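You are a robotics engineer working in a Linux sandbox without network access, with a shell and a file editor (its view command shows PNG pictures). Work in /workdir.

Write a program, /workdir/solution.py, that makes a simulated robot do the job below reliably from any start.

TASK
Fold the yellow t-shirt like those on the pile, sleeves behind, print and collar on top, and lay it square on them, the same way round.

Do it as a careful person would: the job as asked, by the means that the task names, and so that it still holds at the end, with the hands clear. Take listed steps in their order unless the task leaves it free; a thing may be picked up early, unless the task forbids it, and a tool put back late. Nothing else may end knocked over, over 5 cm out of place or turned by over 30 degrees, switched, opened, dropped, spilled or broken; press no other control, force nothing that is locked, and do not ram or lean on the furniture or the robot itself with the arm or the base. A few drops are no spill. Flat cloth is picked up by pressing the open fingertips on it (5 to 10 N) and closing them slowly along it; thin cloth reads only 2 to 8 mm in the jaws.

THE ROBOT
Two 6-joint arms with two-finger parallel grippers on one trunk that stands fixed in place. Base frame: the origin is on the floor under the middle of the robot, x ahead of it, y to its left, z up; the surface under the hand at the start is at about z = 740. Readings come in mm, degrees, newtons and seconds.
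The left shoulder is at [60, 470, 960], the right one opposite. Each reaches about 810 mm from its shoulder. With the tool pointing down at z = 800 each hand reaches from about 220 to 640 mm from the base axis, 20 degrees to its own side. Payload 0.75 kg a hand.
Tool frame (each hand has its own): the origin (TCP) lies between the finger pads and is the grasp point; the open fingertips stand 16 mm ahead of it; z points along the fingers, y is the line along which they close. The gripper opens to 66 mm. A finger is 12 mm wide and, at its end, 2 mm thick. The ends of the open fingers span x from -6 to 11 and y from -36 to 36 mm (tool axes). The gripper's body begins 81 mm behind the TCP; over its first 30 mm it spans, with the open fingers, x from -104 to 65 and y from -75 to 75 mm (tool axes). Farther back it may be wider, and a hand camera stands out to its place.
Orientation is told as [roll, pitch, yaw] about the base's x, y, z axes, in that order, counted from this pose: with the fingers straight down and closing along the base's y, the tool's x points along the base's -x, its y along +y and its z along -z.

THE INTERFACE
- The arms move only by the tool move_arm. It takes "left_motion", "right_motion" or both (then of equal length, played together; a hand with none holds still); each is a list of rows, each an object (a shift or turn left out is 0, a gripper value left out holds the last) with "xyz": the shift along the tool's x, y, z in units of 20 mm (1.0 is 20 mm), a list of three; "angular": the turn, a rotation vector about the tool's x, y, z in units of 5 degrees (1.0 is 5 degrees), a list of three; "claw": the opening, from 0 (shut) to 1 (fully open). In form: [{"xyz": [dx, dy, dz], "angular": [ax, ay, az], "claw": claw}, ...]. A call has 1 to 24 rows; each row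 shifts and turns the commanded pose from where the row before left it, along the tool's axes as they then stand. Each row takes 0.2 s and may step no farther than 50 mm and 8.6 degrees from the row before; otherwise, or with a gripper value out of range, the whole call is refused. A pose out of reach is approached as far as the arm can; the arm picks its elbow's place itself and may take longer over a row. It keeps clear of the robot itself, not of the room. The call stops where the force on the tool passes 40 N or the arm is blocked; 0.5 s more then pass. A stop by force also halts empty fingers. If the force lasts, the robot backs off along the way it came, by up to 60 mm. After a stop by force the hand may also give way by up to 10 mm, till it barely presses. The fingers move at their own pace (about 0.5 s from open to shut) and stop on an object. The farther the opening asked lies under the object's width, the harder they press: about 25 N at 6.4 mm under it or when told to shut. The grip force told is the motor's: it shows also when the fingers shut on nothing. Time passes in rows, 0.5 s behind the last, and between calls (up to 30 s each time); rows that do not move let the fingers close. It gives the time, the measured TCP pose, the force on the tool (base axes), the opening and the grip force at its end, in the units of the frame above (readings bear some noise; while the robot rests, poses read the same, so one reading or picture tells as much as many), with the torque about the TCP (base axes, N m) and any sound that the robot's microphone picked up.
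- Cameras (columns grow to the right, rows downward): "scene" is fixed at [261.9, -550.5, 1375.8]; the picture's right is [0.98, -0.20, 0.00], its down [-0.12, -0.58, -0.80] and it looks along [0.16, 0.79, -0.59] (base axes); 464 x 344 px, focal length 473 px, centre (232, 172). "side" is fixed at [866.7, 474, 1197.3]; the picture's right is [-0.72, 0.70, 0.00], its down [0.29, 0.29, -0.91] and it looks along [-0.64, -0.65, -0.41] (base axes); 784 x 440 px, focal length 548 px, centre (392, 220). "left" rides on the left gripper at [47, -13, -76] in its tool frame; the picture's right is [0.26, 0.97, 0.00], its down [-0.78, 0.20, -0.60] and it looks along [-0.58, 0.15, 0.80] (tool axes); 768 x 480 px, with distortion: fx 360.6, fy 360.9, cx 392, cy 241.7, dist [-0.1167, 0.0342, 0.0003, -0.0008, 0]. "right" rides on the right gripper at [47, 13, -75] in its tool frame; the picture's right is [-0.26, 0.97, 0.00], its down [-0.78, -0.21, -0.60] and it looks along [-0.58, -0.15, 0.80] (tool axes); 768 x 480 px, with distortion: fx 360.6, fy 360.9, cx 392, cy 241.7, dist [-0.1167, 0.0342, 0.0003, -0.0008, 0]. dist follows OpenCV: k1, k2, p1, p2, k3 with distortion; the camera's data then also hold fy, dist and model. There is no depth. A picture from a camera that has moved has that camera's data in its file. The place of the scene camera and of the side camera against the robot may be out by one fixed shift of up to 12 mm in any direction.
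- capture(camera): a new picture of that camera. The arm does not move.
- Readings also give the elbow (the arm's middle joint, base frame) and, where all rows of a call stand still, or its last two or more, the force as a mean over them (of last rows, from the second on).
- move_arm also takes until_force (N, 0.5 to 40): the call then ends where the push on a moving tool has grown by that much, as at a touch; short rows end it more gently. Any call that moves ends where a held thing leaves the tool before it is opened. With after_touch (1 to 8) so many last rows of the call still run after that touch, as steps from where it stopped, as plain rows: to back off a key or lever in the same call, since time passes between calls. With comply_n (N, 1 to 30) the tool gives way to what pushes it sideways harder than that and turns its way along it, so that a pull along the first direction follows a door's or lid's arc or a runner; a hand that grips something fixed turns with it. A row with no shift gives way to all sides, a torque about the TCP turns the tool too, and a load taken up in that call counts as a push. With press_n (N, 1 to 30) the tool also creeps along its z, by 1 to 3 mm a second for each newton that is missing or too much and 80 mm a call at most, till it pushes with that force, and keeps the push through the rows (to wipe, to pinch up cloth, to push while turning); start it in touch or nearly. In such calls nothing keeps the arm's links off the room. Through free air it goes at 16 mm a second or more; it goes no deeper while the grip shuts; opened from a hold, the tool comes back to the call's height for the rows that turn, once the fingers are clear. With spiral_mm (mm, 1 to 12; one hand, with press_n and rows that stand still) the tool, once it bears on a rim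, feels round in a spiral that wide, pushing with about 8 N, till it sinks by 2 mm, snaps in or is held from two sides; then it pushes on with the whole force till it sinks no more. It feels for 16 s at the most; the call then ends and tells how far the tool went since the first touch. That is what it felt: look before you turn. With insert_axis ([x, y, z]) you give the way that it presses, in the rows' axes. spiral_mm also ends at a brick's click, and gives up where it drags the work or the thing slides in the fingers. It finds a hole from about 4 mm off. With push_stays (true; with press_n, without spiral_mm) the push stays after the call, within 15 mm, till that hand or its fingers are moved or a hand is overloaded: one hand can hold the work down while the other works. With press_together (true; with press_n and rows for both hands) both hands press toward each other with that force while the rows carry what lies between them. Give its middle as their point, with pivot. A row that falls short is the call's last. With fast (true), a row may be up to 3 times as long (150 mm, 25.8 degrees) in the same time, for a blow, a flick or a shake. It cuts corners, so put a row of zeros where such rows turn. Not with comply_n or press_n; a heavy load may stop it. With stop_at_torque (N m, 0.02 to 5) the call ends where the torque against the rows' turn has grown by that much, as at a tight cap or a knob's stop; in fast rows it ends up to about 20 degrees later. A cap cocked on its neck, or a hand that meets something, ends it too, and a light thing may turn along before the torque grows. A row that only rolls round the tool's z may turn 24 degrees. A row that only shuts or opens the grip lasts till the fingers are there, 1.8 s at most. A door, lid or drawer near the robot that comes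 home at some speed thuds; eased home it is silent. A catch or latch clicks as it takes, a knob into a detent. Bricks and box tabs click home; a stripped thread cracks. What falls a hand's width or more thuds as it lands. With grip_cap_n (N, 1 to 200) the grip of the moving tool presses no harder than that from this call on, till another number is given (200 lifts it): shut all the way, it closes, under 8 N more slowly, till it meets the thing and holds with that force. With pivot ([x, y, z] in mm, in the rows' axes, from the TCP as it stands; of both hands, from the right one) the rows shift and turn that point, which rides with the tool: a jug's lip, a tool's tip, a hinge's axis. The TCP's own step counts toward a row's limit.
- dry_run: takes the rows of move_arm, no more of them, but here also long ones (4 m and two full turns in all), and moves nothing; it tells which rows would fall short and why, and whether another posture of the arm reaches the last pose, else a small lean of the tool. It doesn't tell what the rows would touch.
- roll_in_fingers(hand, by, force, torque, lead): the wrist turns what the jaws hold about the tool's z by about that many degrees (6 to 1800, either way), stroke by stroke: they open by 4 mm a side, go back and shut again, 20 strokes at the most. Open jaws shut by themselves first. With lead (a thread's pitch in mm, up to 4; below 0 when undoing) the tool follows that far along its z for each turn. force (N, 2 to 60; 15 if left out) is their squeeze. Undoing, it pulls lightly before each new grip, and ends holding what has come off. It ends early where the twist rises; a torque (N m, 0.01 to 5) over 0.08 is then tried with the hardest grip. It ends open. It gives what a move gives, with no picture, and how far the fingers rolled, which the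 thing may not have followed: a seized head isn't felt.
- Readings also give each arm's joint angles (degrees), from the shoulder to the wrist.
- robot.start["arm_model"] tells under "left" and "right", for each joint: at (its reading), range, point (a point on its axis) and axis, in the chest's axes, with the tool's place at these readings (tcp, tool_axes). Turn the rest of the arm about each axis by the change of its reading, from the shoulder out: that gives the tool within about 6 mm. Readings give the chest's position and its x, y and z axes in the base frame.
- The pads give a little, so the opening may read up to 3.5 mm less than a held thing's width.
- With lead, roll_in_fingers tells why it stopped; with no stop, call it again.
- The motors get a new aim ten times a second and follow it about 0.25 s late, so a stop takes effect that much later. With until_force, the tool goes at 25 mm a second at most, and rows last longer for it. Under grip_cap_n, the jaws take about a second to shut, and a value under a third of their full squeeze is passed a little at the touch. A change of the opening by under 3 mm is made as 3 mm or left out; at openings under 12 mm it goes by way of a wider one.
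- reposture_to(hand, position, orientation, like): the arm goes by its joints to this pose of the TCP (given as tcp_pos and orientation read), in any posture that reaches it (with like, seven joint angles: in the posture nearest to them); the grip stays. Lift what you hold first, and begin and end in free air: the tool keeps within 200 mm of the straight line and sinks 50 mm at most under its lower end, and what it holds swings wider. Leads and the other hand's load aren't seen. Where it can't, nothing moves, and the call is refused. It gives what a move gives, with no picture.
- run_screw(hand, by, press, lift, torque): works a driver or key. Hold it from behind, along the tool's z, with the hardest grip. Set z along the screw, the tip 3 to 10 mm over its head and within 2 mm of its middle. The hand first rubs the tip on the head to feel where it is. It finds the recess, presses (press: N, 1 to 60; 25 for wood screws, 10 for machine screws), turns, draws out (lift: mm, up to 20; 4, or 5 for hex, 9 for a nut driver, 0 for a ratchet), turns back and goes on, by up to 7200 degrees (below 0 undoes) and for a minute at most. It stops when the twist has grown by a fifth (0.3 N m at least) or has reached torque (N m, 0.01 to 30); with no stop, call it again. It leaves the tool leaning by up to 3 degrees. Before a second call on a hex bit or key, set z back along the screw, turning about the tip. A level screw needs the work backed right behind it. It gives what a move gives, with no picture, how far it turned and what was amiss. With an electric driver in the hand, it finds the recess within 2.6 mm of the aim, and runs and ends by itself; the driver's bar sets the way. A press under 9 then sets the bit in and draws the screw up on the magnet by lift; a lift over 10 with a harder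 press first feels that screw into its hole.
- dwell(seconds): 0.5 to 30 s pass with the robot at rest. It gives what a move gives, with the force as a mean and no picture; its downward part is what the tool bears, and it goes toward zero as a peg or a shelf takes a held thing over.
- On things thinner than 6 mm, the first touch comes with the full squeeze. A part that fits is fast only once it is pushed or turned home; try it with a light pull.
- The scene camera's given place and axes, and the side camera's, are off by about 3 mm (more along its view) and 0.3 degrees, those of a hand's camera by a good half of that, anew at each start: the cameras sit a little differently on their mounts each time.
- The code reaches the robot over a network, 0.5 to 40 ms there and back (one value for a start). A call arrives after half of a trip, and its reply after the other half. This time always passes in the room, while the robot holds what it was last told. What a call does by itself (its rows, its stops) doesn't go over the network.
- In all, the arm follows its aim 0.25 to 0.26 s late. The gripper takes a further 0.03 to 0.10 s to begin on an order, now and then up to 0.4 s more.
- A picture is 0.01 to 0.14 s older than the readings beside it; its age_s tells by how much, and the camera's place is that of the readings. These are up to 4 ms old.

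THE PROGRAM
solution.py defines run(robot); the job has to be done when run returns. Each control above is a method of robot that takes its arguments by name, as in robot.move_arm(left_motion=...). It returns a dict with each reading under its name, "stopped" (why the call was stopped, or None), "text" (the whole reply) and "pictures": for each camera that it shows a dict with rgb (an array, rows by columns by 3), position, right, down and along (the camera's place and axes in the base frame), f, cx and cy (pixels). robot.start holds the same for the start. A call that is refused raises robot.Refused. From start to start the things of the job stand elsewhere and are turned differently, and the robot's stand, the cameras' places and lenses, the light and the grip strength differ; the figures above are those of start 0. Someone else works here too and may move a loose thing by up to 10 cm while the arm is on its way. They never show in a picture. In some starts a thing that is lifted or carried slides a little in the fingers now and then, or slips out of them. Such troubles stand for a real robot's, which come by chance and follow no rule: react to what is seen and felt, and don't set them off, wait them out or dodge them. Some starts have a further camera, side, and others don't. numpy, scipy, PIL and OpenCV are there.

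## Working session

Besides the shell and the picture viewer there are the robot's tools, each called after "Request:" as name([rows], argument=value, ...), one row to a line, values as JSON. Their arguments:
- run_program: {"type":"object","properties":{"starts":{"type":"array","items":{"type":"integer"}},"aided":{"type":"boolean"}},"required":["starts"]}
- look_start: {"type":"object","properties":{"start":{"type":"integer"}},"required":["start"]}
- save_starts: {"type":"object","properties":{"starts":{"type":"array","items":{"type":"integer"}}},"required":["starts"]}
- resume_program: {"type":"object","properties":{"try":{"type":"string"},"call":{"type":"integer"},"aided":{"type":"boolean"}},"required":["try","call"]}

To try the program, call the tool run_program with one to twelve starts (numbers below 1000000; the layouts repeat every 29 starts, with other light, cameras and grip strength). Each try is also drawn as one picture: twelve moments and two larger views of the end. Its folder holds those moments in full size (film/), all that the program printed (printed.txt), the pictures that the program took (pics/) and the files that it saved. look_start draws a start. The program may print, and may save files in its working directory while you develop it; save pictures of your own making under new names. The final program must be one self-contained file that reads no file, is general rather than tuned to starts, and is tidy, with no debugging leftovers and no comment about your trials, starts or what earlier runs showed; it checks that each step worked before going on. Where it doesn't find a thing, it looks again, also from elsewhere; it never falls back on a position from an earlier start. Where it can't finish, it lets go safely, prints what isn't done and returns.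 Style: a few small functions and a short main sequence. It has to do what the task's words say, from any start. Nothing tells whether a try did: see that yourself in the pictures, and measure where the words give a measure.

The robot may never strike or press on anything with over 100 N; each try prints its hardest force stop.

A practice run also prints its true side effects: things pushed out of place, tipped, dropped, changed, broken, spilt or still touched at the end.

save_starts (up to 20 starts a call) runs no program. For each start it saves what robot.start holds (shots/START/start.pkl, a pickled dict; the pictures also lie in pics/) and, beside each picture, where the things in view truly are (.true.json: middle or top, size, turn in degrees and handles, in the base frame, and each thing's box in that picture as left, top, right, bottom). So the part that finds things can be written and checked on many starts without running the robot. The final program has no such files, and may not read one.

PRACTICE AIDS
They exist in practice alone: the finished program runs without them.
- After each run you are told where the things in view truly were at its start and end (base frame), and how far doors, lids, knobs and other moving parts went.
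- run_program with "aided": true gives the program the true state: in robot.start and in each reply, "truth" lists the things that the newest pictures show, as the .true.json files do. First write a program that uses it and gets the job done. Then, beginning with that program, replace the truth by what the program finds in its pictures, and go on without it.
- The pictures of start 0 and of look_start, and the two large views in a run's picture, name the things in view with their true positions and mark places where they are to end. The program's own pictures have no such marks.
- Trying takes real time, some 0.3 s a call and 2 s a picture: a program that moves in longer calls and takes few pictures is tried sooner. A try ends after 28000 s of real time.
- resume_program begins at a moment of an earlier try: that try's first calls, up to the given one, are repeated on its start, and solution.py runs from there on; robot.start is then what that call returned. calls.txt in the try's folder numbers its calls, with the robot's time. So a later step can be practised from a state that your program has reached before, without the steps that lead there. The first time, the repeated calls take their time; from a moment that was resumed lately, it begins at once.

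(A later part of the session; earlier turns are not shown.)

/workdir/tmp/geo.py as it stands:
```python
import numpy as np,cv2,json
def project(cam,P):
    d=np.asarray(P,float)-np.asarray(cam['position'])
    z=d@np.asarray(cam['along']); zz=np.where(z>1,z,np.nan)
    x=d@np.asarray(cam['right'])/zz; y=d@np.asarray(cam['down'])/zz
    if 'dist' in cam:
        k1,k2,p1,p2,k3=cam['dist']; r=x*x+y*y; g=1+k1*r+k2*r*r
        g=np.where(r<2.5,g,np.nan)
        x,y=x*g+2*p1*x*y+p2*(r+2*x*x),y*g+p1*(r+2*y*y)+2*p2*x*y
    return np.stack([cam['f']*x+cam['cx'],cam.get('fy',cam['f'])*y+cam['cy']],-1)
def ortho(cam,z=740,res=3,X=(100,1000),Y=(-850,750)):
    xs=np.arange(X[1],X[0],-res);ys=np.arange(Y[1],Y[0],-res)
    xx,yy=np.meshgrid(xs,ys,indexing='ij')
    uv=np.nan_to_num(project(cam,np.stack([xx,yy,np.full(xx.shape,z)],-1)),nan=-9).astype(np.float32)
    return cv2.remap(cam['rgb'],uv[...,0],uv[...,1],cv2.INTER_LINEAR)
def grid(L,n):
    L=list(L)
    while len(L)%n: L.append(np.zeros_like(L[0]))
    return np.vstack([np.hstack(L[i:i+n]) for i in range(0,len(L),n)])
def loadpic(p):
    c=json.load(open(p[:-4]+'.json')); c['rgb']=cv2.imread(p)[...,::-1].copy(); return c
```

View /workdir/tmp/a.png

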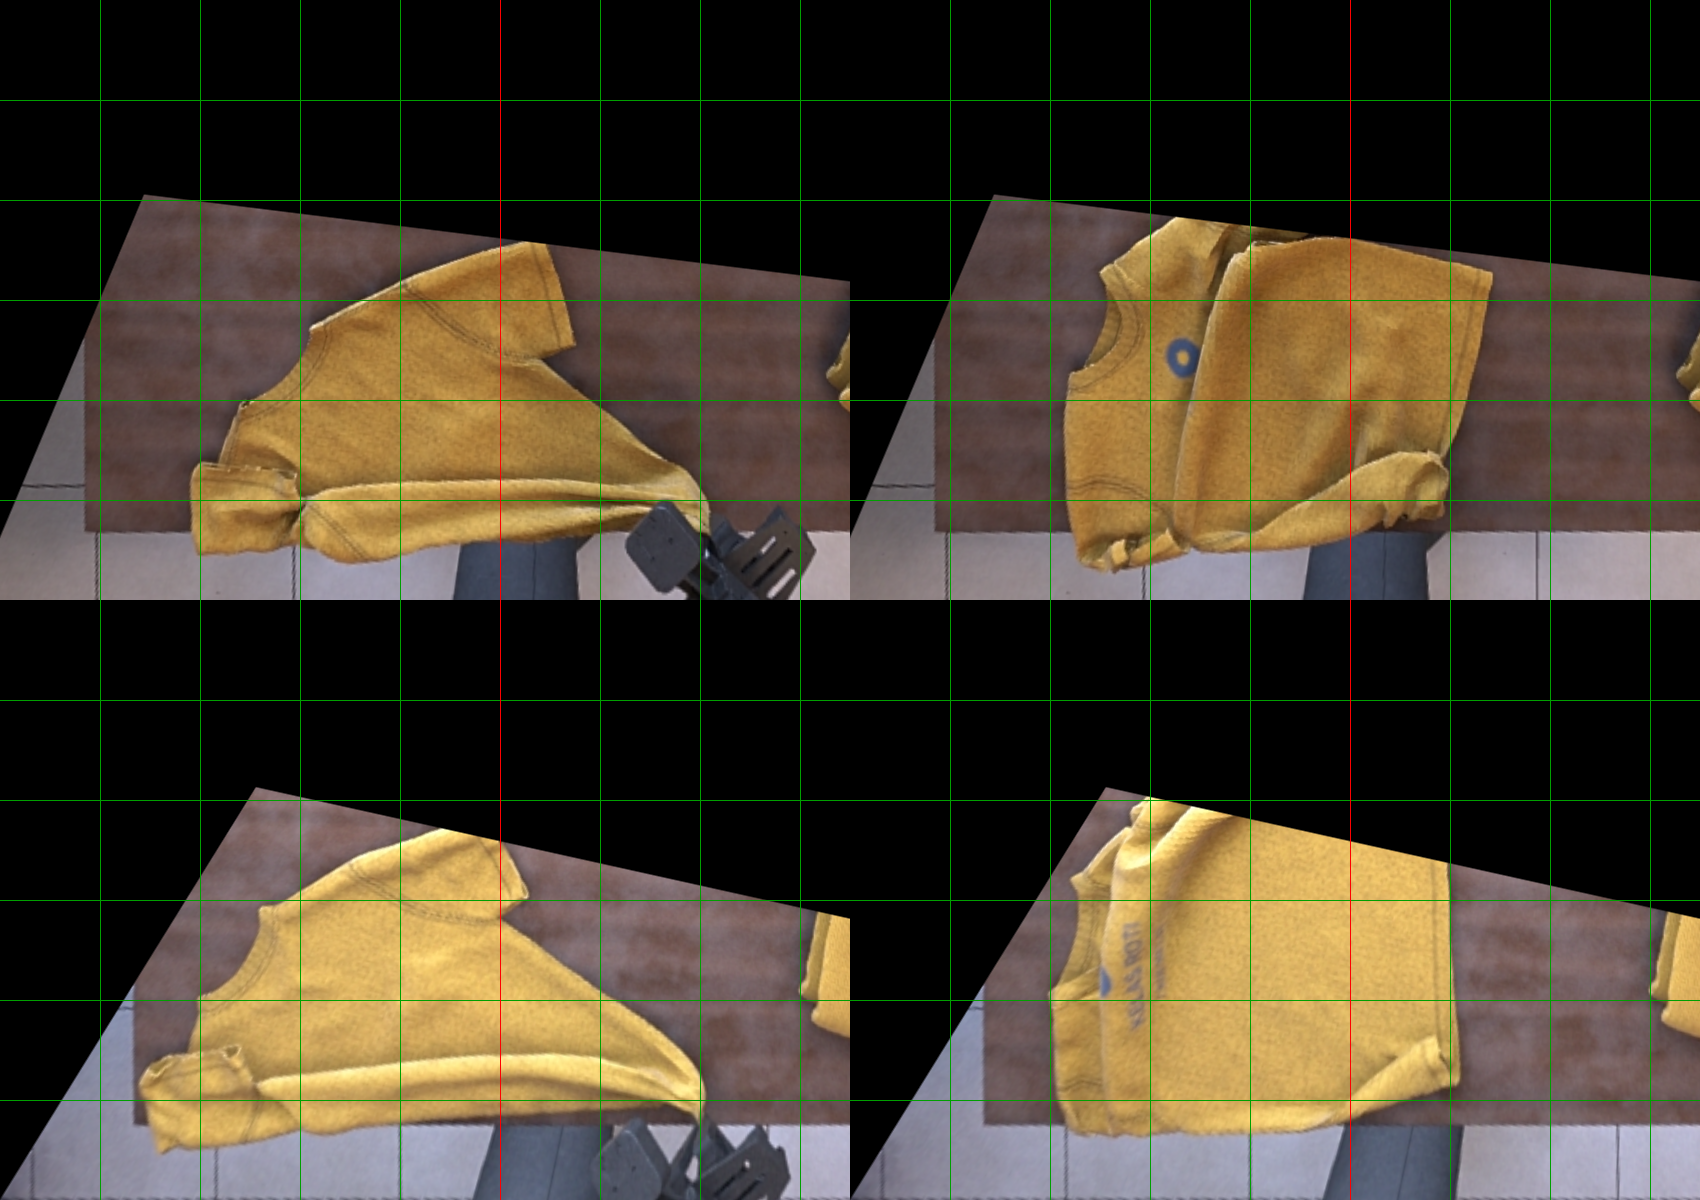

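```bash
cd /workdir; grep -v capture runs/007_start11/log.txt | cut -c1-200; python - <<'E'
import sys,glob; sys.path.insert(0,'/workdir/tmp')
from geo import *
L=[]
for s in (11,10,24,5):
    f=f'runs/007_start{s}/pics/002_right.png'
    L.append(cv2.imread(f))
cv2.imwrite('tmp/a.png',grid(L,2))
E
```

```text
variant 1
[move_arm real 3.0 t=1.7] stop=None []
    right 5 cmd [ 330. -250. 1200.] [ 0.  0. 39.] is [327.6, -250.1, 1199.1] [-0.1, 0.1, 39.2] F [-4.5, -2.7, -6.1] w 66.0 0.2
[move_arm real 15.0 t=5.8] stop=None []
    left 18 cmd [411.  53. 752.] [   0.    0. -124.] is [409.8, 48.1, 760.8] [0.3, -0.4, -124.3] F [-7.6, 7.8, 8.2] w 65.7 0.1
[move_arm real 144.5 t=11.4] stop=None []
    left 1 cmd [411.  53. 752.] [   0.    0. -124.] is [413.6, 46.1, 761.2] [1.2, -0.6, -124.3] F [-0.5, 0.4, 6.5] w 6.2 8.7
[move_arm real 22.5 t=12.8] stop=None []
    left 2 cmd [411.  53. 796.] [   0.    0. -124.] is [408.0, 52.9, 785.2] [-1.1, 0.0, -124.2] F [6.7, -8.6, -3.4] w 4.9 23.0
[move_arm real 60.7 t=17.3] stop=None []
    left 19 cmd [ 400.   30. 1370.] [  0. -74. -52.] is [401.1, 35.7, 1366.0] [-1.1, -73.1, -51.1] F [-6.7, 8.0, -9.5] w 4.4 23.2
    right 19 cmd [ 330. -200. 1000.] [ 0.  0. 45.] is [331.1, -200.7, 1004.0] [-0.2, -0.4, 44.8] F [1.5, -0.5, 2.2] w 66.0 0.0
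[move_arm real 28.6 t=19.7] stop=None []
    left 9 cmd [ 400.  260. 1080.] [  0. -40. -32.] is [401.0, 257.5, 1078.4] [-0.9, -40.1, -31.3] F [5.4, -3.7, 1.5] w 4.3 22.8
    right 9 cmd [340. -20. 950.] [ 0.  0. 70.] is [341.3, -21.9, 949.0] [-0.2, 0.2, 69.4] F [-5.6, -9.1, -0.7] w 66.0 0.1
take 0
[move_arm real 16.9 t=21.7] stop=None []
    right 7 cmd [441.  -3. 753.] [ 0. -6. 90.] is [443.0, -0.1, 758.8] [-0.4, -5.9, 90.0] F [-0.7, -0.8, 6.1] w 65.8 0.0
[move_arm real 13.5 t=23.3] stop=None []
    right 1 cmd [441.  -3. 753.] [ 0. -6. 90.] is [444.1, 0.3, 758.5] [-0.4, -6.3, 89.9] F [7.8, 8.2, 7.0] w 3.1 23.1
[move_arm real 8.1 t=24.2] stop=None []
    right 2 cmd [441.  -3. 797.] [ 0. -6. 90.] is [439.0, -6.7, 777.9] [1.0, -4.2, 90.0] F [0.3, 0.5, -4.2] w 3.0 22.4
[move_arm real 34.1 t=27.2] stop=None []
    left 12 cmd [ 600.  355. 1090.] [ -0. -50. -12.] is [595.5, 342.9, 1091.0] [-1.4, -49.5, -12.4] F [0.3, -3.3, 2.7] w 4.3 22.9
    right 12 cmd [ 600. -200. 1090.] [ -0. -50.  27.] is [596.3, -187.7, 1076.7] [0.6, -48.7, 27.2] F [8.0, 7.8, 2.2] w 2.7 22.4
[move_arm real 28.2 t=30.0] stop=None []
    left 11 cmd [300. 355. 785.] [  0.   0. -26.] is [306.0, 346.0, 790.5] [-1.0, -1.5, -25.6] F [2.3, -3.8, 3.3] w 4.3 23.1
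    right 11 cmd [ 300. -200.  785.] [ 0. -0. 48.] is [304.3, -193.5, 791.1] [0.1, -1.4, 48.3] F [0.0, 3.8, 2.2] w 2.6 23.1
[move_arm real 59.3 t=34.1] stop=None []
    left 10 cmd [ 400.  200. 1100.] [  0.   0. -30.] is [399.8, 204.9, 1100.0] [-0.6, 0.3, -29.9] F [-6.7, 5.2, -5.6] w 66.0 0.1
[move_arm real 59.1 t=36.9] stop=None []
    left 11 cmd [544.  27. 755.] [ -0. -24. -19.] is [545.9, 27.4, 761.4] [-0.2, -23.8, -19.4] F [-8.8, 10.5, 5.6] w 66.0 0.1
[move_arm real 132.2 t=42.5] stop=None []
    left 1 cmd [544.  27. 755.] [ -0. -24. -19.] is [547.5, 26.4, 761.2] [-0.5, -24.4, -19.0] F [0.2, 0.0, 5.6] w 4.6 3.4
[move_arm real 24.3 t=43.4] stop=None []
    left 2 cmd [544.  27. 799.] [ -0. -24. -19.] is [544.0, 30.2, 783.7] [0.2, -22.9, -19.1] F [11.3, -10.3, -4.0] w 4.4 3.7
[move_arm real 81.7 t=47.1] stop=None []
    left 14 cmd [ 590.  235. 1230.] [ -0. -50. -24.] is [594.6, 231.7, 1216.3] [-1.5, -48.1, -23.3] F [6.8, -4.2, 1.8] w 4.5 3.5
    right 14 cmd [ 670. -100. 1230.] [ -0. -84.  31.] is [667.7, -93.8, 1225.7] [1.1, -83.2, 30.8] F [-13.6, -7.2, -6.4] w 2.7 23.0
[move_arm real 57.6 t=50.6] stop=None []
    left 14 cmd [260. 235. 785.] [ -0.   0. -50.] is [265.4, 230.1, 791.3] [-0.2, -1.4, -49.5] F [1.6, -1.2, 2.8] w 4.5 4.0
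    right 14 cmd [ 340. -100.  785.] [ 0. -0. 53.] is [343.8, -97.1, 790.3] [-0.1, -0.8, 52.8] F [-0.4, 1.3, 1.8] w 2.7 22.9
[move_arm real 34.9 t=53.8] stop=None []
    left 11 cmd [ 380.  250. 1200.] [ -2.  -4. -10.] is [378.5, 251.4, 1199.0] [-2.3, -3.5, -10.5] F [-7.7, 4.6, -7.3] w 65.5 0.1
    right 11 cmd [ 380.  -50. 1200.] [ 17. -25.  16.] is [381.2, -50.9, 1199.1] [16.9, -24.7, 16.3] F [-5.2, -7.1, -6.9] w 66.0 0.0
```

View /workdir/tmp/a.png

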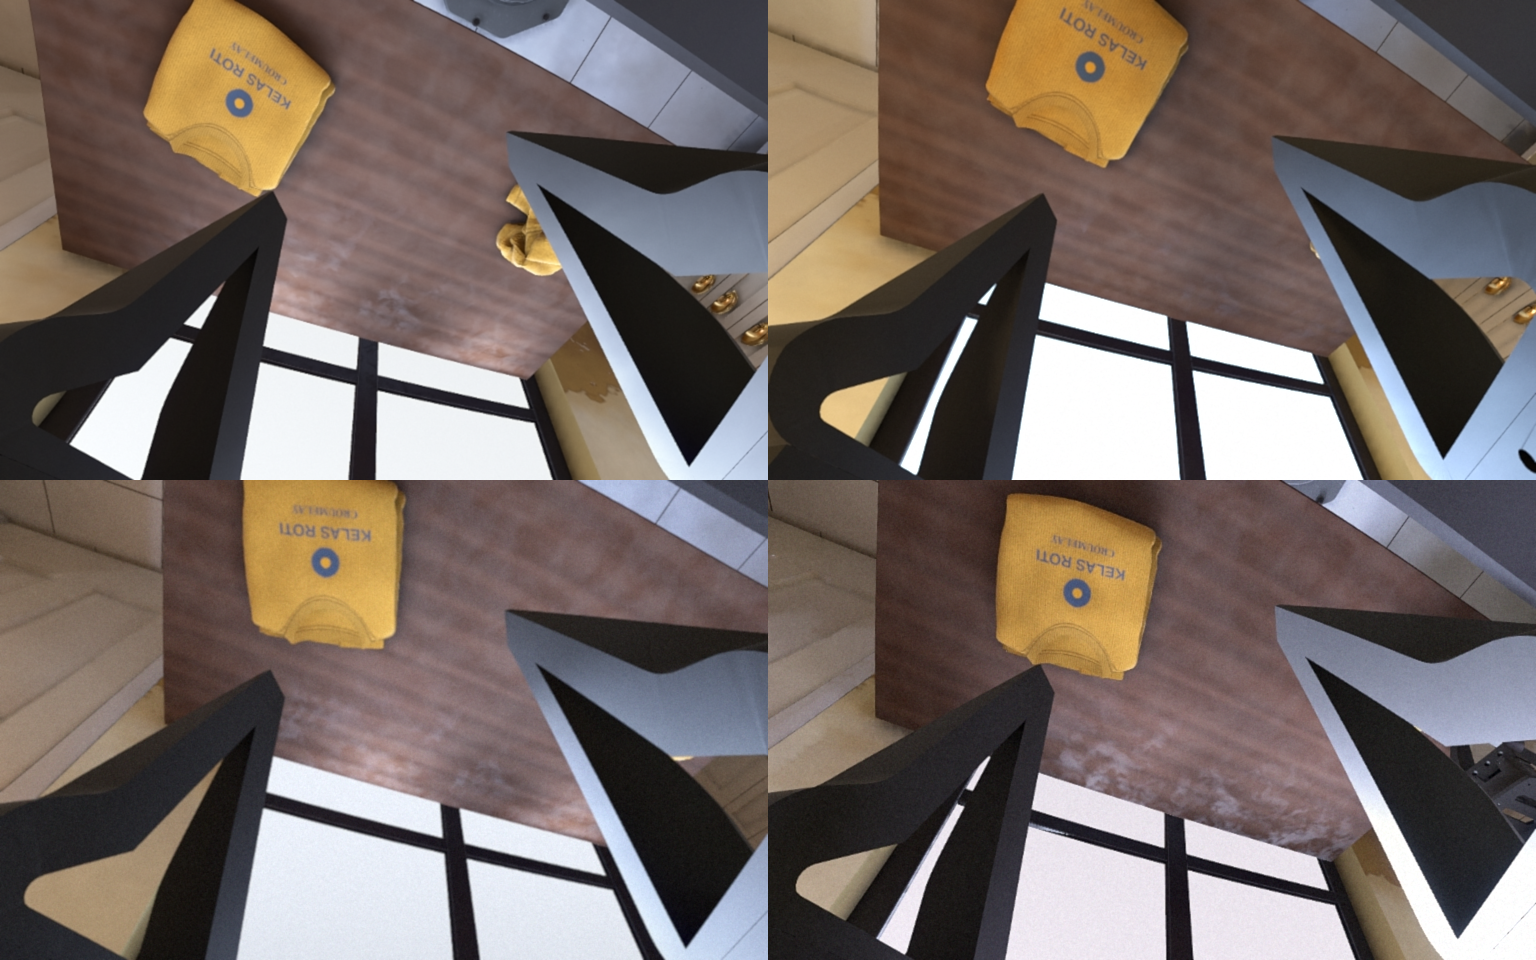

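```bash
cd /workdir; cat > dev/b2.py <<'E'
import time
import cv2
import numpy as np
from scipy.spatial.transform import Rotation as Rot

DOWN = np.diag([-1.0, 1.0, -1.0])
HANDS = ("left", "right")
TABLE = 740.0
SHOULDER = {"left": np.array([60., 470, 960]), "right": np.array([60., -470, 960])}
LOG = open("log.txt", "w")
np.set_printoptions(suppress=True, precision=1, linewidth=200)
def log(*a):
    print(*a, file=LOG, flush=True)

def vec(*a):
    return np.array(a, float)

def unit(v):
    return v / (np.linalg.norm(v) + 1e-9)

def bearing(v):
    return np.degrees(np.arctan2(v[1], v[0]))

def heading(a):
    return vec(np.cos(np.radians(a)), np.sin(np.radians(a)))

def wrap(a, period=360):
    return (a + period / 2) % period - period / 2

def rotation(pose):
    lean = Rot.from_rotvec([pose[4], -pose[3], 0], degrees=True)
    return (lean * Rot.from_euler("z", pose[5], degrees=True)).as_matrix() @ DOWN

def slack(hand, pose):
    z = rotation(pose)[:, 2]
    d = pose[:3] - 200 * z - SHOULDER[hand]
    r, D = np.hypot(d[0], d[1]), np.linalg.norm(d)
    if D > 603:
        return 595 - D
    phi, bend = np.arctan2(r, d[2]), np.arccos(D / 606)
    fore = np.r_[d[:2] / r * np.sin(phi + bend), np.cos(phi + bend)]
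    wrist = np.degrees(np.arccos(np.clip(fore @ z, -1, 1)))
    return min(595 - D, 2 * (78.8 - np.degrees(phi - bend)), 2 * (120 - wrist), 2 * (wrist - 12))

def outward(hand, p):
    return bearing(np.asarray(p)[:2] - SHOULDER[hand][:2])

def aim(hand, p, yaw=None, lean=(0, 0)):
    """the pose at p whose lean differs least from the wish"""
    az = outward(hand, p)
    yaw = az if yaw is None else yaw
    lean = np.array(lean, float)
    tries = [np.r_[p, lean + (100 * heading(az) - lean) * k, yaw] for k in np.arange(0, 1, .02)]
    best = max(tries, key=lambda q: min(slack(hand, q), 0))
    if slack(hand, best) < 0: log("UNREACHABLE", hand, best, slack(hand, best))
    return best

def level(hand, p, close):
    """a pose at p with level fingertips that close as nearly as possible along the given bearing"""
    az = outward(hand, p)
    rel = wrap(close + 90 - az, 180)
    for cut in range(0, 91, 5):
        yaw = az + np.sign(rel) * max(abs(rel) - cut, 0)
        for tilt in range(0, 47, 2):
            pose = np.r_[p, tilt * heading(yaw), yaw]
            if slack(hand, pose) >= 0:
                return pose
    log("UNREACHABLE level", hand, p)
    return np.r_[p, 46 * heading(az), az]

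def up(pose, dz):
    return pose + vec(0, 0, dz, 0, 0, 0)

class Bot:
    def __init__(s, robot):
        s.r = robot
        s.last = robot.start
        s.cmd = {h: s.read(h) for h in HANDS}
        s.truth = s.pile = None
    def read(s, h):
        p = vec(*s.last[h + "_tcp_pos"])
        R = Rot.from_euler("xyz", s.last[h + "_orientation"], degrees=True).as_matrix() @ DOWN
        lean = unit(R[:2, 2]) * np.degrees(np.arccos(np.clip(-R[2, 2], -1, 1)))
        rest = rotation(np.r_[p, lean, 0]).T @ R
        az = outward(h, p)
        return np.r_[p, lean, az + wrap(-bearing(rest[:, 0]) - az)]
    def go(s, left=None, right=None, step=48, turn=8, claw=None, **kw):
        T = {h: [s.cmd[h], *np.atleast_2d(t)] for h, t in zip(HANDS, (left, right)) if t is not None}
        rows = {h: [] for h in T}
        for i in range(1, max(map(len, T.values()))):
            legs = {h: (t[min(i, len(t)) - 1], t[min(i, len(t) - 1)]) for h, t in T.items()}
            st = step[i - 1] if isinstance(step, list) else step
            n = max(max(1, np.linalg.norm((b - a)[:3]) / st, np.hypot(np.linalg.norm((b - a)[3:5]), (b - a)[5]) / turn) for a, b in legs.values())
            n = int(np.ceil(n))
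            while True:
                new = {h: [] for h in T}
                for h, (a, b) in legs.items():
                    P = np.linspace(a, b, n + 1)
                    for p, q in zip(P, P[1:]):
                        R = rotation(p)
                        row = {"xyz": list(R.T @ (q - p)[:3] / 20), "angular": list(Rot.from_matrix(R.T @ rotation(q)).as_rotvec(degrees=True) / 5)}
                        if claw is not None: row["claw"] = claw[h] if isinstance(claw, dict) else claw
                        new[h].append(row)
                if max(np.linalg.norm(r["angular"]) for h in T for r in new[h]) * 5 <= turn + .4: break
                n += 1
            for h in T: rows[h] += new[h]
        for h in T: s.cmd[h] = T[h][-1].copy()
        n = len(next(iter(rows.values())))
        for i in range(0, n, 24):
            s.call("move_arm", **{h + "_motion": rows[h][i:i + 24] for h in T}, **kw)
            if s.last["stopped"] or "out of reach" in s.last["text"]:
                for h in T: s.cmd[h] = s.read(h)
                return False
        return True
    def swift(s, **kw):
        return s.go(step=90, turn=22, fast=True, **kw)
    def grip(s, hands, claw, **kw):
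        s.call("move_arm", **{h + "_motion": [{"claw": claw}] for h in hands}, **kw)
    def call(s, name, **kw):
        t = time.time()
        s.last = L = getattr(s.r, name)(**kw)
        log(f"[{name} real {time.time()-t:.1f} t={L['t']}] stop={L['stopped']}", [l for l in L['text'].split('\n') if ':' not in l[:32] and 'joints allow' not in l])
        for h in HANDS:
            if h + "_motion" in kw:
                log("   ", h, len(kw[h + "_motion"]), "cmd", s.cmd[h].round(), "err", (s.read(h) - s.cmd[h]).round(), "F", L[h + "_force"], "w", L[h + "_gripper_width"], L[h + "_gripper_force"])
        return L
    def snap(s, *cams):
        out = []
        for c in cams:
            if c not in s.r.start["pictures"] and c == "side" and not s.side: continue
            r = s.r.capture(camera=c)
            out.append(r["pictures"][c])
            for t in r.get("truth") or []:
                if "own_corners" in t: s.truth = t
                elif "size" in t and t["centre"][2] > 760: s.pile = t
        if s.truth: log("[capture]", cams, {k: v for k, v in s.truth.items() if k not in ("name", "box")})
        return out
    side = False

def pinch(b, spots, opening=40, top=TABLE, lift=40):
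    """spots: hand -> (place of the inner fingertip, bearing towards the other one)"""
    P = {}
    for h, (q, out) in spots.items():
        pose = level(h, np.r_[q + heading(out) * opening / 2, top + 16], out)
        c = heading(pose[5] + 90)
        k = c @ heading(out)
        mid = q + (c * np.sign(k) if abs(k) > .3 else 0) * opening / 2
        R = rotation(pose)
        pose[:2] = mid - 16 * R[:2, 2]
        pose[2] = top - min((R @ [x, 0, 16])[2] for x in (-6, 11))
        P[h] = pose
        log("pinch", h, q, out, "close", wrap(pose[5] + 90 - out, 180))
    b.swift(**{h: up(p, 90) for h, p in P.items()}, claw=opening / 66)
    b.go(**{h: [up(p, 30), up(p, -6)] for h, p in P.items()}, step=[30, 18])
    b.grip(P, 0, grip_cap_n=25)
    if lift: b.go(**{h: up(p, lift) for h, p in P.items()}, step=25)
    return P

def let_go(b, hands, opening=.4, back=35):
    b.grip(hands, opening)
    P = {h: b.cmd[h] - np.r_[rotation(b.cmd[h])[:, 2] * back, 0, 0, 0] for h in hands}
    b.go(**{h: [up(p, 5), up(p, 70)] for h, p in P.items()}, step=[20, 40])

def view(hand, x, y, z=1280):
    side = 1 if hand == "left" else -1
    az = outward(hand, (x, y))
    return aim(hand, vec(x, y, z), az - 160 * side, 36 * heading(az))
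E
cat > dev/e5.py <<'E'

NECK, TIP, HEM = vec(20, 0), vec(108, 268), vec(475, 170)
FOLD = 111

class Frame:
    """u runs from the collar to the hem, v across"""
    def __init__(s, model, seen):
        m, w = (np.array([complex(*p[:2]) for p in P]) for P in (model, seen))
        s.k = np.vdot(m - m.mean(), w - w.mean()); s.k /= abs(s.k)
        s.o = w.mean() - s.k * m.mean()
        s.angle = np.degrees(np.angle(s.k))
        log("frame", np.round(s.o), round(s.angle), np.round((w - s.o) / s.k - m))
    def __call__(s, u, v):
        z = s.o + s.k * complex(u, v)
        return vec(z.real, z.imag)

def lay(b, L, R, drop, far, yaws, tilt=40, low=22):
    """the hands start at x = far and end at L and R"""
    ends = dict(left=L, right=R)
    rise = {h: aim(h, np.r_[b.cmd[h][:2], max(900, b.cmd[h][2])], b.cmd[h][5]) for h in HANDS}
    high = {h: aim(h, vec(x, ends[h][1], TABLE + drop + 45), y, (50, 0)) for h, x, y in zip(HANDS, far, yaws)}
    mid = {h: aim(h, vec((rise[h][0] + high[h][0]) / 2 - 40, (rise[h][1] + high[h][1]) / 2, TABLE + drop + 20), y, (30, 0)) for h, y in zip(HANDS, yaws)}
    b.go(**{h: [rise[h], mid[h], high[h]] for h in HANDS})
    b.snap('scene', 'side')
    b.go(**{h: [up(high[h], -30), aim(h, np.r_[ends[h] + (60, 0), TABLE + 85], y, (tilt, 0)), aim(h, np.r_[ends[h], TABLE + low], y, (tilt, 0))] for h, y in zip(HANDS, yaws)})

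def overview(b, right=True):
    b.swift(left=view('left', 430, 220), right=view('right', 420, -150, 1240) if right else None, claw=1)
    b.snap('scene', 'side', 'left', *(['right'] if right else []))

def run(robot):
    b = Bot(robot)
    b.side = 'side' in robot.start['pictures']
    th = [t for t in robot.start['truth'] if 'own_corners' in t][0]
    c = np.array(th['centre'])
    var = [478, 463, 440, 461, 432, 466, 391, 389, 444, 409, 359, 499].index(int(c[0]))
    log('variant', var)
    OP = (40, 52, 30)[var % 3]; BITE = (20, 28, 16)[var % 3]
    see = lambda: b.snap('scene', 'side')
    own = lambda: np.array(b.truth['own_corners'])[:, :2]
    b.swift(left=view('left', 400, 220), right=view('right', 430, -330))
    b.snap('left', 'right')
    yA = max(-200, b.pile['centre'][1] + 200)
    s = own()[2]; d = unit(c[:2] - s)
    pinch(b, {'left': (s + 15 * d + 26 * heading(bearing(d) + 90), bearing(d) - 90)}, 52)
    b.go(left=[aim('left', vec(400, 100, 1000)), aim('left', vec(400, 30, 1370), None, 70 * heading(-52))])
    see()
    o = np.array(b.truth['own_corners']); drop = o[0, 2] - TABLE
    b.go(left=[aim('left', vec(400, 70, 1370 - drop - 60), None, 60 * heading(-50)), aim('left', vec(400, 260, 1370 - drop - 170), None, 40 * heading(-32))])
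    b.swift(right=aim('right', vec(340, -60, 980), 70))
    see(); b.snap('right')
    pinch(b, {'right': (own()[0] + (-20, 15), 0)}, 40)
    lay(b, vec(290, yA + 560), vec(290, yA), 300, (660, 660), (-90, 90), 20, 35)
    let_go(b, ['left'], 1)
    overview(b, False)
    # the shoulder
    F = Frame([NECK, TIP], [b.truth['neck'], own()[3]])
    P = pinch(b, {'left': (F(55, 110), F.angle + 90)}, OP)
    y = max(-130, yA)
    yl = P['left'][5] - F.angle - 90; yl = -90 + wrap(yl + 90, 180)
    lay(b, vec(290, y + 418), vec(240, y), 400, (760, 680), (yl, 90))
    see()
    let_go(b, HANDS)
    overview(b)
    # the fold line
    o = own()
    F = Frame([NECK, TIP, HEM], [b.truth['neck'], o[2], o[1]])
    P = pinch(b, {'left': (F(45, FOLD - OP / 2), F.angle + 90), 'right': (F(460, FOLD - OP / 2), F.angle + 90)}, OP)
    yaws = [P[h][5] - F.angle - 90 for h in HANDS]
    XN, YH = 300, -65
    lay(b, vec(XN + OP / 2, YH + 435), vec(XN + OP / 2, YH + 12), 365, (790, 690), yaws, 45)
    see()
    let_go(b, HANDS)
    overview(b)
    # the far flap
    o = own()
    F = Frame([NECK, TIP, HEM], [b.truth['neck'], o[3], o[0]])
    tip, hem = o[3] + heading(F.angle) * 15 - heading(F.angle + 90) * (BITE + 5), o[0] - heading(F.angle) * 15 - heading(F.angle + 90) * BITE
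    P = pinch(b, {'left': (tip, F.angle + 90), 'right': (hem, F.angle + 90)}, OP, lift=0)
    n = heading(F.angle + 90)
    paths = {}
    for h, q in (('left', tip), ('right', hem)):
        r = (q - F(0, FOLD)) @ n
        paths[h] = [aim(h, np.r_[q - n * r * (1 - np.cos(a)), TABLE + 26 + .7 * r * np.sin(a)], P[h][5] + k * ((-90 if h == 'left' else 90) - P[h][5]), 45 * k * n) for k, a in ((k, k * np.pi) for k in (.2, .4, .6, .8, 1))]
    b.go(**paths)
    see()
    let_go(b, HANDS)
    overview(b)
    # the half fold
    a = heading(F.angle)
    if var % 4 < 3:
        P = pinch(b, {'left': (F(475 - BITE, 80), F.angle), 'right': (F(475 - BITE, -80), F.angle)}, OP)
        side = dict(left=80, right=-80)
        def at(y, z): return {h: aim(h, np.r_[F(0, v)[0], y + (F(0, v) - F(0, 0))[1], TABLE + z], P[h][5]) for h, v in side.items()}
        W = [at(-50, 150), at(-50, 310)]
        b.go(**{h: [w[h] for w in W] for h in HANDS})
        see()
        yc = b.truth['neck'][1] + 20 - BITE
        W = [at(yc - 230, 230), at(yc - 130, 170), at(yc - 50, 90), at(yc, 35)]
        b.go(**{h: [w[h] for w in W] for h in HANDS})
        see()
        let_go(b, HANDS)
    else:
        P = pinch(b, {'left': (F(475 - BITE, 0), F.angle)}, OP)
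        r = 237 - BITE
        b.go(left=[aim('left', np.r_[F(237 + r * np.cos(k * np.pi), 0), TABLE + 35 + .7 * r * np.sin(k * np.pi)], P['left'][5]) for k in (.2, .4, .6, .8, 1)])
        see()
        let_go(b, ['left'])
    overview(b)
    # the carry
    o = own(); neck = np.array(b.truth['neck'][:2])
    length = 240 + ((o[0] + o[1]) / 2 - neck + 20 * a) @ a / 2
    G = lambda u, v: neck + a * (u - 20) + n * v
    v = (-107, -107, 0, 107)[var // 3]
    corner = G(length, v); d = unit(G(length / 2, 0) - corner)
    deep = 40 if v else 28
    P = pinch(b, {'right': (corner + deep * d, bearing(-d))}, 60)
    pile = b.pile; pc = np.array(pile['centre'][:2]); pa = pile['yaw'] + 90
    goal = pc - 122 * heading(pa) + v * heading(pa + 90); d2 = unit(pc - goal); span = 2 * np.linalg.norm(pc - goal) - deep
    end = goal + deep * d2
    yaw = P['right'][5] + bearing(d2) - bearing(d) + 180
    yaw = outward('right', end) + wrap(yaw - outward('right', end))
    b.go(right=[aim('right', np.r_[corner + d * 120, TABLE + 200], P['right'][5]), aim('right', np.r_[corner + d * 140, 781 + span + 60], P['right'][5])])
    see()
    b.go(right=aim('right', np.r_[end + d2 * (span + 25), 781 + span + 50], yaw))
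    see()
    b.go(right=[aim('right', np.r_[end + d2 * (span + 20), 781 + span + 15], yaw), aim('right', np.r_[end + d2 * 50, 781 + 65], yaw, 30 * d2), aim('right', np.r_[end - 8 * d2, 781 + 24], yaw, 40 * d2)], step=35)
    see()
    let_go(b, ['right'], .5)
    b.swift(right=view('right', pc[0], pc[1], 1220), claw=1)
    see(); b.snap('right')
    print(b.last['t'], var)
E
cat dev/b2.py dev/e5.py > solution.py
cat > tmp/fake.py <<'E'
# kinematic stand-in to catch coding errors
import sys,pickle,numpy as np,os
os.chdir('/workdir/tmp'); sys.path.insert(0,'/workdir')
from scipy.spatial.transform import Rotation as Rot
import solution as S
class R:
    Refused=Exception
    def __init__(s):
        s.start=pickle.load(open('/workdir/shots/11/start.pkl','rb')); s.t=0; s.n=0
        s.p={h:np.array(s.start[h+'_tcp_pos'],float) for h in S.HANDS}
        s.R={h:Rot.from_euler('xyz',s.start[h+'_orientation'],degrees=True).as_matrix()@S.DOWN for h in S.HANDS}
        s.start['truth']=s.truth()
    def truth(s):
        st=[dict(own_corners=[[461,243,741],[489,202,742],[429,103,764],[447,170,741]],neck=[460,173,803]),
            dict(own_corners=[[415,-2,865],[398,175,755],[417,241,1068],[395,80,741]],neck=[317,262,854]),
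            dict(own_corners=[[294,-205,781],[351,0,742],[329,308,748],[558,-29,751]],neck=[428,212,742]),
            dict(own_corners=[[240,-140,781],[580,-140,742],[678,227,748],[358,220,751]],neck=[410,315,742]),
            dict(own_corners=[[580,-65,781],[360,-65,742],[460,300,748],[678,302,751]],neck=[410,390,742]),
            dict(own_corners=[[460,180,781],[360,180,742],[460,80,748],[360,80,751]],neck=[410,160,742])][min(s.n,5)]
        return [dict(st,centre=[float(sys.argv[1]),200,780]),dict(size=1,centre=[483,-421,771],yaw=-107)]
    def rep(s):
        d=dict(t=round(s.t,1),stopped=None,text='')
        for h in S.HANDS:
            d.update({h+'_tcp_pos':list(s.p[h]),h+'_orientation':list(Rot.from_matrix(s.R[h]@S.DOWN).as_euler('xyz',degrees=True)),h+'_force':0,h+'_gripper_width':4,h+'_gripper_force':25})
        return d
    def move_arm(s,fast=False,**k):
        if 'grip_cap_n' in k: s.n+=1
        for h in S.HANDS:
            rows=k.get(h+'_motion',[])
            for r in rows:
                x=np.array(r.get('xyz',[0,0,0]))*20;a=np.array(r.get('angular',[0,0,0]))*5
                assert np.linalg.norm(x)<=(150 if fast else 50) and np.linalg.norm(a)<=(25.8 if fast else 8.6)
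                s.p[h]=s.p[h]+s.R[h]@x; s.R[h]=s.R[h]@Rot.from_rotvec(a,degrees=True).as_matrix()
                q=S.Bot.read(type('B',(),{'last':s.rep()}),h)
                if S.slack(h,q)<-6: S.log('  !! path',h,q,S.slack(h,q))
        s.t+=.5+.2*max(len(k.get(h+'_motion',[])) for h in S.HANDS)
        return s.rep()
    def capture(s,camera):
        return dict(s.rep(),pictures={camera:0},truth=s.truth())
S.run(R())
E
python tmp/fake.py 478; grep -v capture tmp/log.txt | cut -c1-130
```

```text
110.1 0
variant 0
[move_arm real 0.0 t=2.5] stop=None ['']
    left 10 cmd [ 400.  220. 1280.   29.  -21. -196.] err [ 0. -0.  0. -0.  0. -0.] F 0 w 4 25
    right 10 cmd [ 430. -330. 1280.   34.   13.  181.] err [ 0.  0.  0. -0. -0.  0.] F 0 w 4 25
pinch left [412.6 128.1] -26.800834946954602 close 2.842170943040401e-14
[move_arm real 0.0 t=4.0] stop=None ['']
    left 5 cmd [ 436.  116.  846.    0.    0. -117.] err [-0.  0. -0. -0.  0.  0.] F 0 w 4 25
[move_arm real 0.0 t=5.3] stop=None ['']
    left 4 cmd [ 436.  116.  750.    0.    0. -117.] err [-0.  0. -0. -0.  0.  0.] F 0 w 4 25
[move_arm real 0.0 t=6.0] stop=None ['']
    left 1 cmd [ 436.  116.  750.    0.    0. -117.] err [-0.  0. -0. -0.  0.  0.] F 0 w 4 25
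[move_arm real 0.0 t=6.9] stop=None ['']
    left 2 cmd [ 436.  116.  796.    0.    0. -117.] err [-0.  0. -0. -0.  0.  0.] F 0 w 4 25
[move_arm real 0.0 t=11.2] stop=None ['']
    left 19 cmd [ 400.   30. 1370.   45.  -58.  -52.] err [ 0. -0. -0. -0.  0. -0.] F 0 w 4 25
[move_arm real 0.0 t=13.5] stop=None ['']
    left 9 cmd [ 400.  260. 1075.   34.  -21.  -32.] err [ 0. -0.  0. -0.  0. -0.] F 0 w 4 25
[move_arm real 0.0 t=15.2] stop=None ['']
    right 6 cmd [340. -60. 980.   0.   0.  70.] err [-0. -0. -0. -0. -0. -0.] F 0 w 4 25
pinch right [395  13] 0 close 0.0
[move_arm real 0.0 t=16.1] stop=None ['']
    right 2 cmd [415.  12. 847.   0.   4.  90.] err [-0. -0. -0. -0. -0. -0.] F 0 w 4 25
[move_arm real 0.0 t=17.4] stop=None ['']
    right 4 cmd [415.  12. 751.   0.   4.  90.] err [-0. -0. -0. -0. -0. -0.] F 0 w 4 25
[move_arm real 0.0 t=18.1] stop=None ['']
    right 1 cmd [415.  12. 751.   0.   4.  90.] err [-0. -0. -0. -0. -0. -0.] F 0 w 4 25
[move_arm real 0.0 t=19.0] stop=None ['']
    right 2 cmd [415.  12. 797.   0.   4.  90.] err [-0. -0. -0. -0. -0. -0.] F 0 w 4 25
[move_arm real 0.0 t=23.3] stop=None ['']
    left 19 cmd [ 660.  360. 1085.   50.    0.  -90.] err [ 0. -0.  0. -0.  0. -0.] F 0 w 4 25
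    right 19 cmd [ 660. -200. 1085.   50.    0.   90.] err [ 0.  0. -0. -0. -0.  0.] F 0 w 4 25
[move_arm real 0.0 t=26.2] stop=None ['']
    left 12 cmd [290. 360. 775.  24.  -3. -90.] err [-0.  0.  0. -0.  0. -0.] F 0 w 4 25
    right 12 cmd [ 290. -200.  775.   20.    0.   90.] err [-0. -0.  0. -0. -0.  0.] F 0 w 4 25
[move_arm real 0.0 t=26.9] stop=None ['']
    left 1 cmd [290. 360. 775.  24.  -3. -90.] err [-0.  0.  0. -0.  0. -0.] F 0 w 4 25
[move_arm real 0.0 t=28.2] stop=None ['']
    left 4 cmd [276. 362. 877.  24.  -3. -90.] err [-0.  0.  0. -0.  0. -0.] F 0 w 4 25
[move_arm real 0.0 t=29.9] stop=None ['']
    left 6 cmd [ 430.  220. 1280.   30.  -20. -194.] err [ 0. -0.  0. -0.  0. -0.] F 0 w 4 25
frame (440+230j) -133 [ 1.+4.j -1.-4.j]
pinch left [481.8 114.5] -43.47871064284885 close 0.0
[move_arm real 0.0 t=32.8] stop=None ['']
    left 12 cmd [496. 101. 846.   0.   0.  47.] err [-0.  0. -0. -0.  0.  0.] F 0 w 4 25
[move_arm real 0.0 t=34.1] stop=None ['']
    left 4 cmd [496. 101. 750.   0.   0.  47.] err [-0.  0. -0. -0.  0.  0.] F 0 w 4 25
[move_arm real 0.0 t=34.8] stop=None ['']
    left 1 cmd [496. 101. 750.   0.   0.  47.] err [-0.  0. -0. -0.  0.  0.] F 0 w 4 25
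[move_arm real 0.0 t=35.7] stop=None ['']
    left 2 cmd [496. 101. 796.   0.   0.  47.] err [-0.  0. -0. -0.  0.  0.] F 0 w 4 25
[move_arm real 0.0 t=41.0] stop=None ['']
    left 24 cmd [ 760.  288. 1185.   76.  -14.  -90.] err [-86. -47. -13. -18.   3.  -0.] F 0 w 4 25
    right 24 cmd [ 680. -130. 1185.   68.   23.   90.] err [-117.  -17.  -13.  -19.  -12.    0.] F 0 w 4 25
[move_arm real 0.0 t=42.1] stop=None ['']
    left 3 cmd [ 760.  288. 1185.   76.  -14.  -90.] err [ 0. -0. -0. -0.  0. -0.] F 0 w 4 25
    right 3 cmd [ 680. -130. 1185.   68.   23.   90.] err [ 0.  0. -0. -0. -0.  0.] F 0 w 4 25
[move_arm real 0.0 t=45.4] stop=None ['']
    left 14 cmd [290. 288. 762.  40.   0. -90.] err [-0.  0.  0. -0.  0. -0.] F 0 w 4 25
    right 14 cmd [ 240. -130.  762.   40.    0.   90.] err [-0. -0.  0. -0. -0.  0.] F 0 w 4 25
[move_arm real 0.0 t=46.1] stop=None ['']
    left 1 cmd [290. 288. 762.  40.   0. -90.] err [-0.  0.  0. -0.  0. -0.] F 0 w 4 25
    right 1 cmd [ 240. -130.  762.   40.    0.   90.] err [-0. -0.  0. -0. -0.  0.] F 0 w 4 25
[move_arm real 0.0 t=47.4] stop=None ['']
    left 4 cmd [268. 288. 859.  40.   0. -90.] err [-0.  0.  0. -0.  0. -0.] F 0 w 4 25
    right 4 cmd [ 218. -130.  859.   40.    0.   90.] err [-0. -0.  0. -0. -0.  0.] F 0 w 4 25
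[move_arm real 0.0 t=49.1] stop=None ['']
    left 6 cmd [ 430.  220. 1280.   30.  -20. -194.] err [ 0. -0.  0. -0.  0. -0.] F 0 w 4 25
    right 6 cmd [ 420. -150. 1240.   27.   24.  202.] err [ 0.  0. -0. -0. -0. -0.] F 0 w 4 25
frame (410+335j) -90 [0.-0.j 0.+0.j 0.+0.j]
pinch left [501. 290.] 0.0 close 0.0
pinch right [ 501. -125.] 0.0 close 0.0
[move_arm real 0.0 t=50.8] stop=None ['']
    left 6 cmd [521. 290. 846.   0.   0. -90.] err [-0.  0.  0. -0.  0.  0.] F 0 w 4 25
    right 6 cmd [ 521. -125.  846.    0.    0.   90.] err [-0. -0. -0. -0. -0. -0.] F 0 w 4 25
[move_arm real 0.0 t=52.1] stop=None ['']
    left 4 cmd [521. 290. 750.   0.   0. -90.] err [-0.  0.  0. -0.  0.  0.] F 0 w 4 25
    right 4 cmd [ 521. -125.  750.    0.    0.   90.] err [-0. -0. -0. -0. -0. -0.] F 0 w 4 25
[move_arm real 0.0 t=52.8] stop=None ['']
    left 1 cmd [521. 290. 750.   0.   0. -90.] err [-0.  0.  0. -0.  0.  0.] F 0 w 4 25
    right 1 cmd [ 521. -125.  750.    0.    0.   90.] err [-0. -0. -0. -0. -0. -0.] F 0 w 4 25
[move_arm real 0.0 t=53.7] stop=None ['']
    left 2 cmd [521. 290. 796.   0.   0. -90.] err [-0.  0.  0. -0.  0.  0.] F 0 w 4 25
    right 2 cmd [ 521. -125.  796.    0.    0.   90.] err [-0. -0. -0. -0. -0. -0.] F 0 w 4 25
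[move_arm real 0.0 t=57.2] stop=None ['']
    left 15 cmd [ 790.  370. 1150.   76.   -7.  -90.] err [ 0. -0.  0. -0.  0. -0.] F 0 w 4 25
    right 15 cmd [ 690.  -53. 1150.   75.   41.   90.] err [ 0.  0. -0. -0. -0.  0.] F 0 w 4 25
  !! path left [ 715.5  370.  1066.4   70.    -5.8  -90. ] -7.121834651978197
  !! path left [ 678.2  370.  1039.5   67.2   -5.1  -90. ] -10.058334029338567
  !! path left [ 640.9  370.  1012.7   64.4   -4.5  -90. ] -8.977712961295696
[move_arm real 0.0 t=60.5] stop=None ['']
    left 14 cmd [320. 370. 762.  45.   0. -90.] err [-0.  0.  0. -0.  0. -0.] F 0 w 4 25
    right 14 cmd [320. -53. 762.  45.   0.  90.] err [-0. -0. -0. -0. -0.  0.] F 0 w 4 25
[move_arm real 0.0 t=61.2] stop=None ['']
    left 1 cmd [320. 370. 762.  45.   0. -90.] err [-0.  0.  0. -0.  0. -0.] F 0 w 4 25
    right 1 cmd [320. -53. 762.  45.   0.  90.] err [-0. -0. -0. -0. -0.  0.] F 0 w 4 25
[move_arm real 0.0 t=62.5] stop=None ['']
    left 4 cmd [295. 370. 857.  45.   0. -90.] err [-0.  0.  0. -0.  0. -0.] F 0 w 4 25
    right 4 cmd [295. -53. 857.  45.   0.  90.] err [-0. -0. -0. -0. -0.  0.] F 0 w 4 25
[move_arm real 0.0 t=64.2] stop=None ['']
    left 6 cmd [ 430.  220. 1280.   30.  -20. -194.] err [ 0. -0.  0. -0.  0. -0.] F 0 w 4 25
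    right 6 cmd [ 420. -150. 1240.   27.   24.  202.] err [ 0.  0. -0. -0. -0. -0.] F 0 w 4 25
frame (410+410j) -90 [0.-0.j 0.+0.j 0.+0.j]
pinch left [653. 287.] 0.0 close 20.0
pinch right [560. -50.] 0.0 close -10.0
[move_arm real 0.0 t=65.9] stop=None ['']
    left 6 cmd [669. 301. 849.  10. -28. -70.] err [-0.  0.  0. -0.  0.  0.] F 0 w 4 25
    right 6 cmd [578. -63. 849.   7.  37.  80.] err [-0. -0. -0. -0. -0. -0.] F 0 w 4 25
[move_arm real 0.0 t=67.2] stop=None ['']
    left 4 cmd [669. 301. 753.  10. -28. -70.] err [-0.  0.  0. -0.  0.  0.] F 0 w 4 25
    right 4 cmd [578. -63. 753.   7.  37.  80.] err [-0. -0. -0. -0. -0. -0.] F 0 w 4 25
[move_arm real 0.0 t=67.9] stop=None ['']
    left 1 cmd [669. 301. 753.  10. -28. -70.] err [-0.  0.  0. -0.  0.  0.] F 0 w 4 25
    right 1 cmd [578. -63. 753.   7.  37.  80.] err [-0. -0. -0. -0. -0. -0.] F 0 w 4 25
[move_arm real 0.0 t=71.0] stop=None ['']
    left 13 cmd [389. 287. 766.  45.   0. -90.] err [-0.  0.  0. -0.  0. -0.] F 0 w 4 25
    right 13 cmd [482. -50. 766.  45.   0.  90.] err [-0. -0. -0. -0. -0.  0.] F 0 w 4 25
[move_arm real 0.0 t=71.7] stop=None ['']
    left 1 cmd [389. 287. 766.  45.   0. -90.] err [-0.  0.  0. -0.  0. -0.] F 0 w 4 25
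    right 1 cmd [482. -50. 766.  45.   0.  90.] err [-0. -0. -0. -0. -0.  0.] F 0 w 4 25
[move_arm real 0.0 t=73.0] stop=None ['']
    left 4 cmd [364. 287. 861.  45.   0. -90.] err [-0.  0.  0. -0.  0. -0.] F 0 w 4 25
    right 4 cmd [457. -50. 861.  45.   0.  90.] err [-0. -0. -0. -0. -0.  0.] F 0 w 4 25
[move_arm real 0.0 t=74.7] stop=None ['']
    left 6 cmd [ 430.  220. 1280.   30.  -20. -194.] err [ 0. -0.  0. -0.  0. -0.] F 0 w 4 25
    right 6 cmd [ 420. -150. 1240.   27.   24.  202.] err [ 0.  0. -0. -0. -0. -0.] F 0 w 4 25
pinch left [490. -45.] -90.0 close -20.0
pinch right [330. -45.] -90.0 close 0.0
[move_arm real 0.0 t=77.2] stop=None ['']
    left 10 cmd [473. -60. 849.  39. -14. -20.] err [-0.  0. -0. -0.  0. -0.] F 0 w 4 25
    right 10 cmd [330. -65. 846.   0.   0.   0.] err [-0. -0. -0. -0. -0. -0.] F 0 w 4 25
[move_arm real 0.0 t=78.5] stop=None ['']
    left 4 cmd [473. -60. 753.  39. -14. -20.] err [-0.  0. -0. -0.  0. -0.] F 0 w 4 25
    right 4 cmd [330. -65. 750.   0.   0.   0.] err [-0. -0. -0. -0. -0. -0.] F 0 w 4 25
[move_arm real 0.0 t=79.2] stop=None ['']
    left 1 cmd [473. -60. 753.  39. -14. -20.] err [-0.  0. -0. -0.  0. -0.] F 0 w 4 25
    right 1 cmd [330. -65. 750.   0.   0.   0.] err [-0. -0. -0. -0. -0. -0.] F 0 w 4 25
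[move_arm real 0.0 t=80.1] stop=None ['']
    left 2 cmd [473. -60. 799.  39. -14. -20.] err [-0.  0. -0. -0.  0. -0.] F 0 w 4 25
    right 2 cmd [330. -65. 796.   0.   0.   0.] err [-0. -0. -0. -0. -0. -0.] F 0 w 4 25
[move_arm real 0.0 t=82.0] stop=None ['']
    left 7 cmd [ 490.  -50. 1050.   27.  -32.  -20.] err [-0.  0. -0. -0.  0. -0.] F 0 w 4 25
    right 7 cmd [ 330.  -50. 1050.    0.    0.    0.] err [-0. -0. -0. -0. -0. -0.] F 0 w 4 25
[move_arm real 0.0 t=84.7] stop=None ['']
    left 11 cmd [490. 160. 775.   0.   0. -20.] err [-0.  0. -0. -0.  0. -0.] F 0 w 4 25
    right 11 cmd [330. 160. 775.  11.  26.   0.] err [-0. -0. -0. -0. -0. -0.] F 0 w 4 25
[move_arm real 0.0 t=85.4] stop=None ['']
    left 1 cmd [490. 160. 775.   0.   0. -20.] err [-0.  0. -0. -0.  0. -0.] F 0 w 4 25
    right 1 cmd [330. 160. 775.  11.  26.   0.] err [-0. -0. -0. -0. -0. -0.] F 0 w 4 25
[move_arm real 0.0 t=86.7] stop=None ['']
    left 4 cmd [490. 160. 880.   0.   0. -20.] err [-0.  0. -0. -0.  0. -0.] F 0 w 4 25
    right 4 cmd [324. 145. 876.  11.  26.   0.] err [-0. -0. -0. -0. -0. -0.] F 0 w 4 25
[move_arm real 0.0 t=89.2] stop=None ['']
    left 10 cmd [ 430.  220. 1280.   30.  -20. -194.] err [ 0. -0.  0. -0.  0. -0.] F 0 w 4 25
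    right 10 cmd [ 420. -150. 1240.   27.   24.  202.] err [ 0.  0. -0. -0. -0. -0.] F 0 w 4 25
pinch right [329.6 -30.1] -131.7223240478097 close 0.0
[move_arm real 0.0 t=90.7] stop=None ['']
    right 5 cmd [310. -53. 846.   0.   0. 138.] err [-0. -0. -0. -0. -0. -0.] F 0 w 4 25
[move_arm real 0.0 t=92.0] stop=None ['']
    right 4 cmd [310. -53. 750.   0.   0. 138.] err [-0. -0. -0. -0. -0. -0.] F 0 w 4 25
[move_arm real 0.0 t=92.7] stop=None ['']
    right 1 cmd [310. -53. 750.   0.   0. 138.] err [-0. -0. -0. -0. -0. -0.] F 0 w 4 25
[move_arm real 0.0 t=93.6] stop=None ['']
    right 2 cmd [310. -53. 796.   0.   0. 138.] err [-0. -0. -0. -0. -0. -0.] F 0 w 4 25
[move_arm real 0.0 t=95.7] stop=None ['']
    right 8 cmd [ 396.   44. 1126.   21.   32.  138.] err [ 0.  0. -0. -0. -0. -0.] F 0 w 4 25
[move_arm real 0.0 t=101.0] stop=None ['']
    right 24 cmd [ 654. -344. 1116.   33.    7.  -66.] err [-20.  30.   1.  -1.   2.  16.] F 0 w 4 25
[move_arm real 0.0 t=101.9] stop=None ['']
    right 2 cmd [ 654. -344. 1116.   33.    7.  -66.] err [ 0.  0. -0. -0. -0.  0.] F 0 w 4 25
[move_arm real 0.0 t=105.4] stop=None ['']
    right 15 cmd [ 364. -475.  805.   36.   16.  -66.] err [-0. -0.  0. -0. -0.  0.] F 0 w 4 25
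[move_arm real 0.0 t=106.1] stop=None ['']
    right 1 cmd [ 364. -475.  805.   36.   16.  -66.] err [-0. -0.  0. -0. -0.  0.] F 0 w 4 25
[move_arm real 0.0 t=107.4] stop=None ['']
    right 4 cmd [ 344. -484.  902.   36.   16.  -66.] err [-0. -0.  0. -0. -0.  0.] F 0 w 4 25
[move_arm real 0.0 t=110.1] stop=None ['']
    right 11 cmd [ 483. -421. 1220.   36.    4.  167.] err [ 0.  0.  0. -0. -0.  0.] F 0 w 4 25
```

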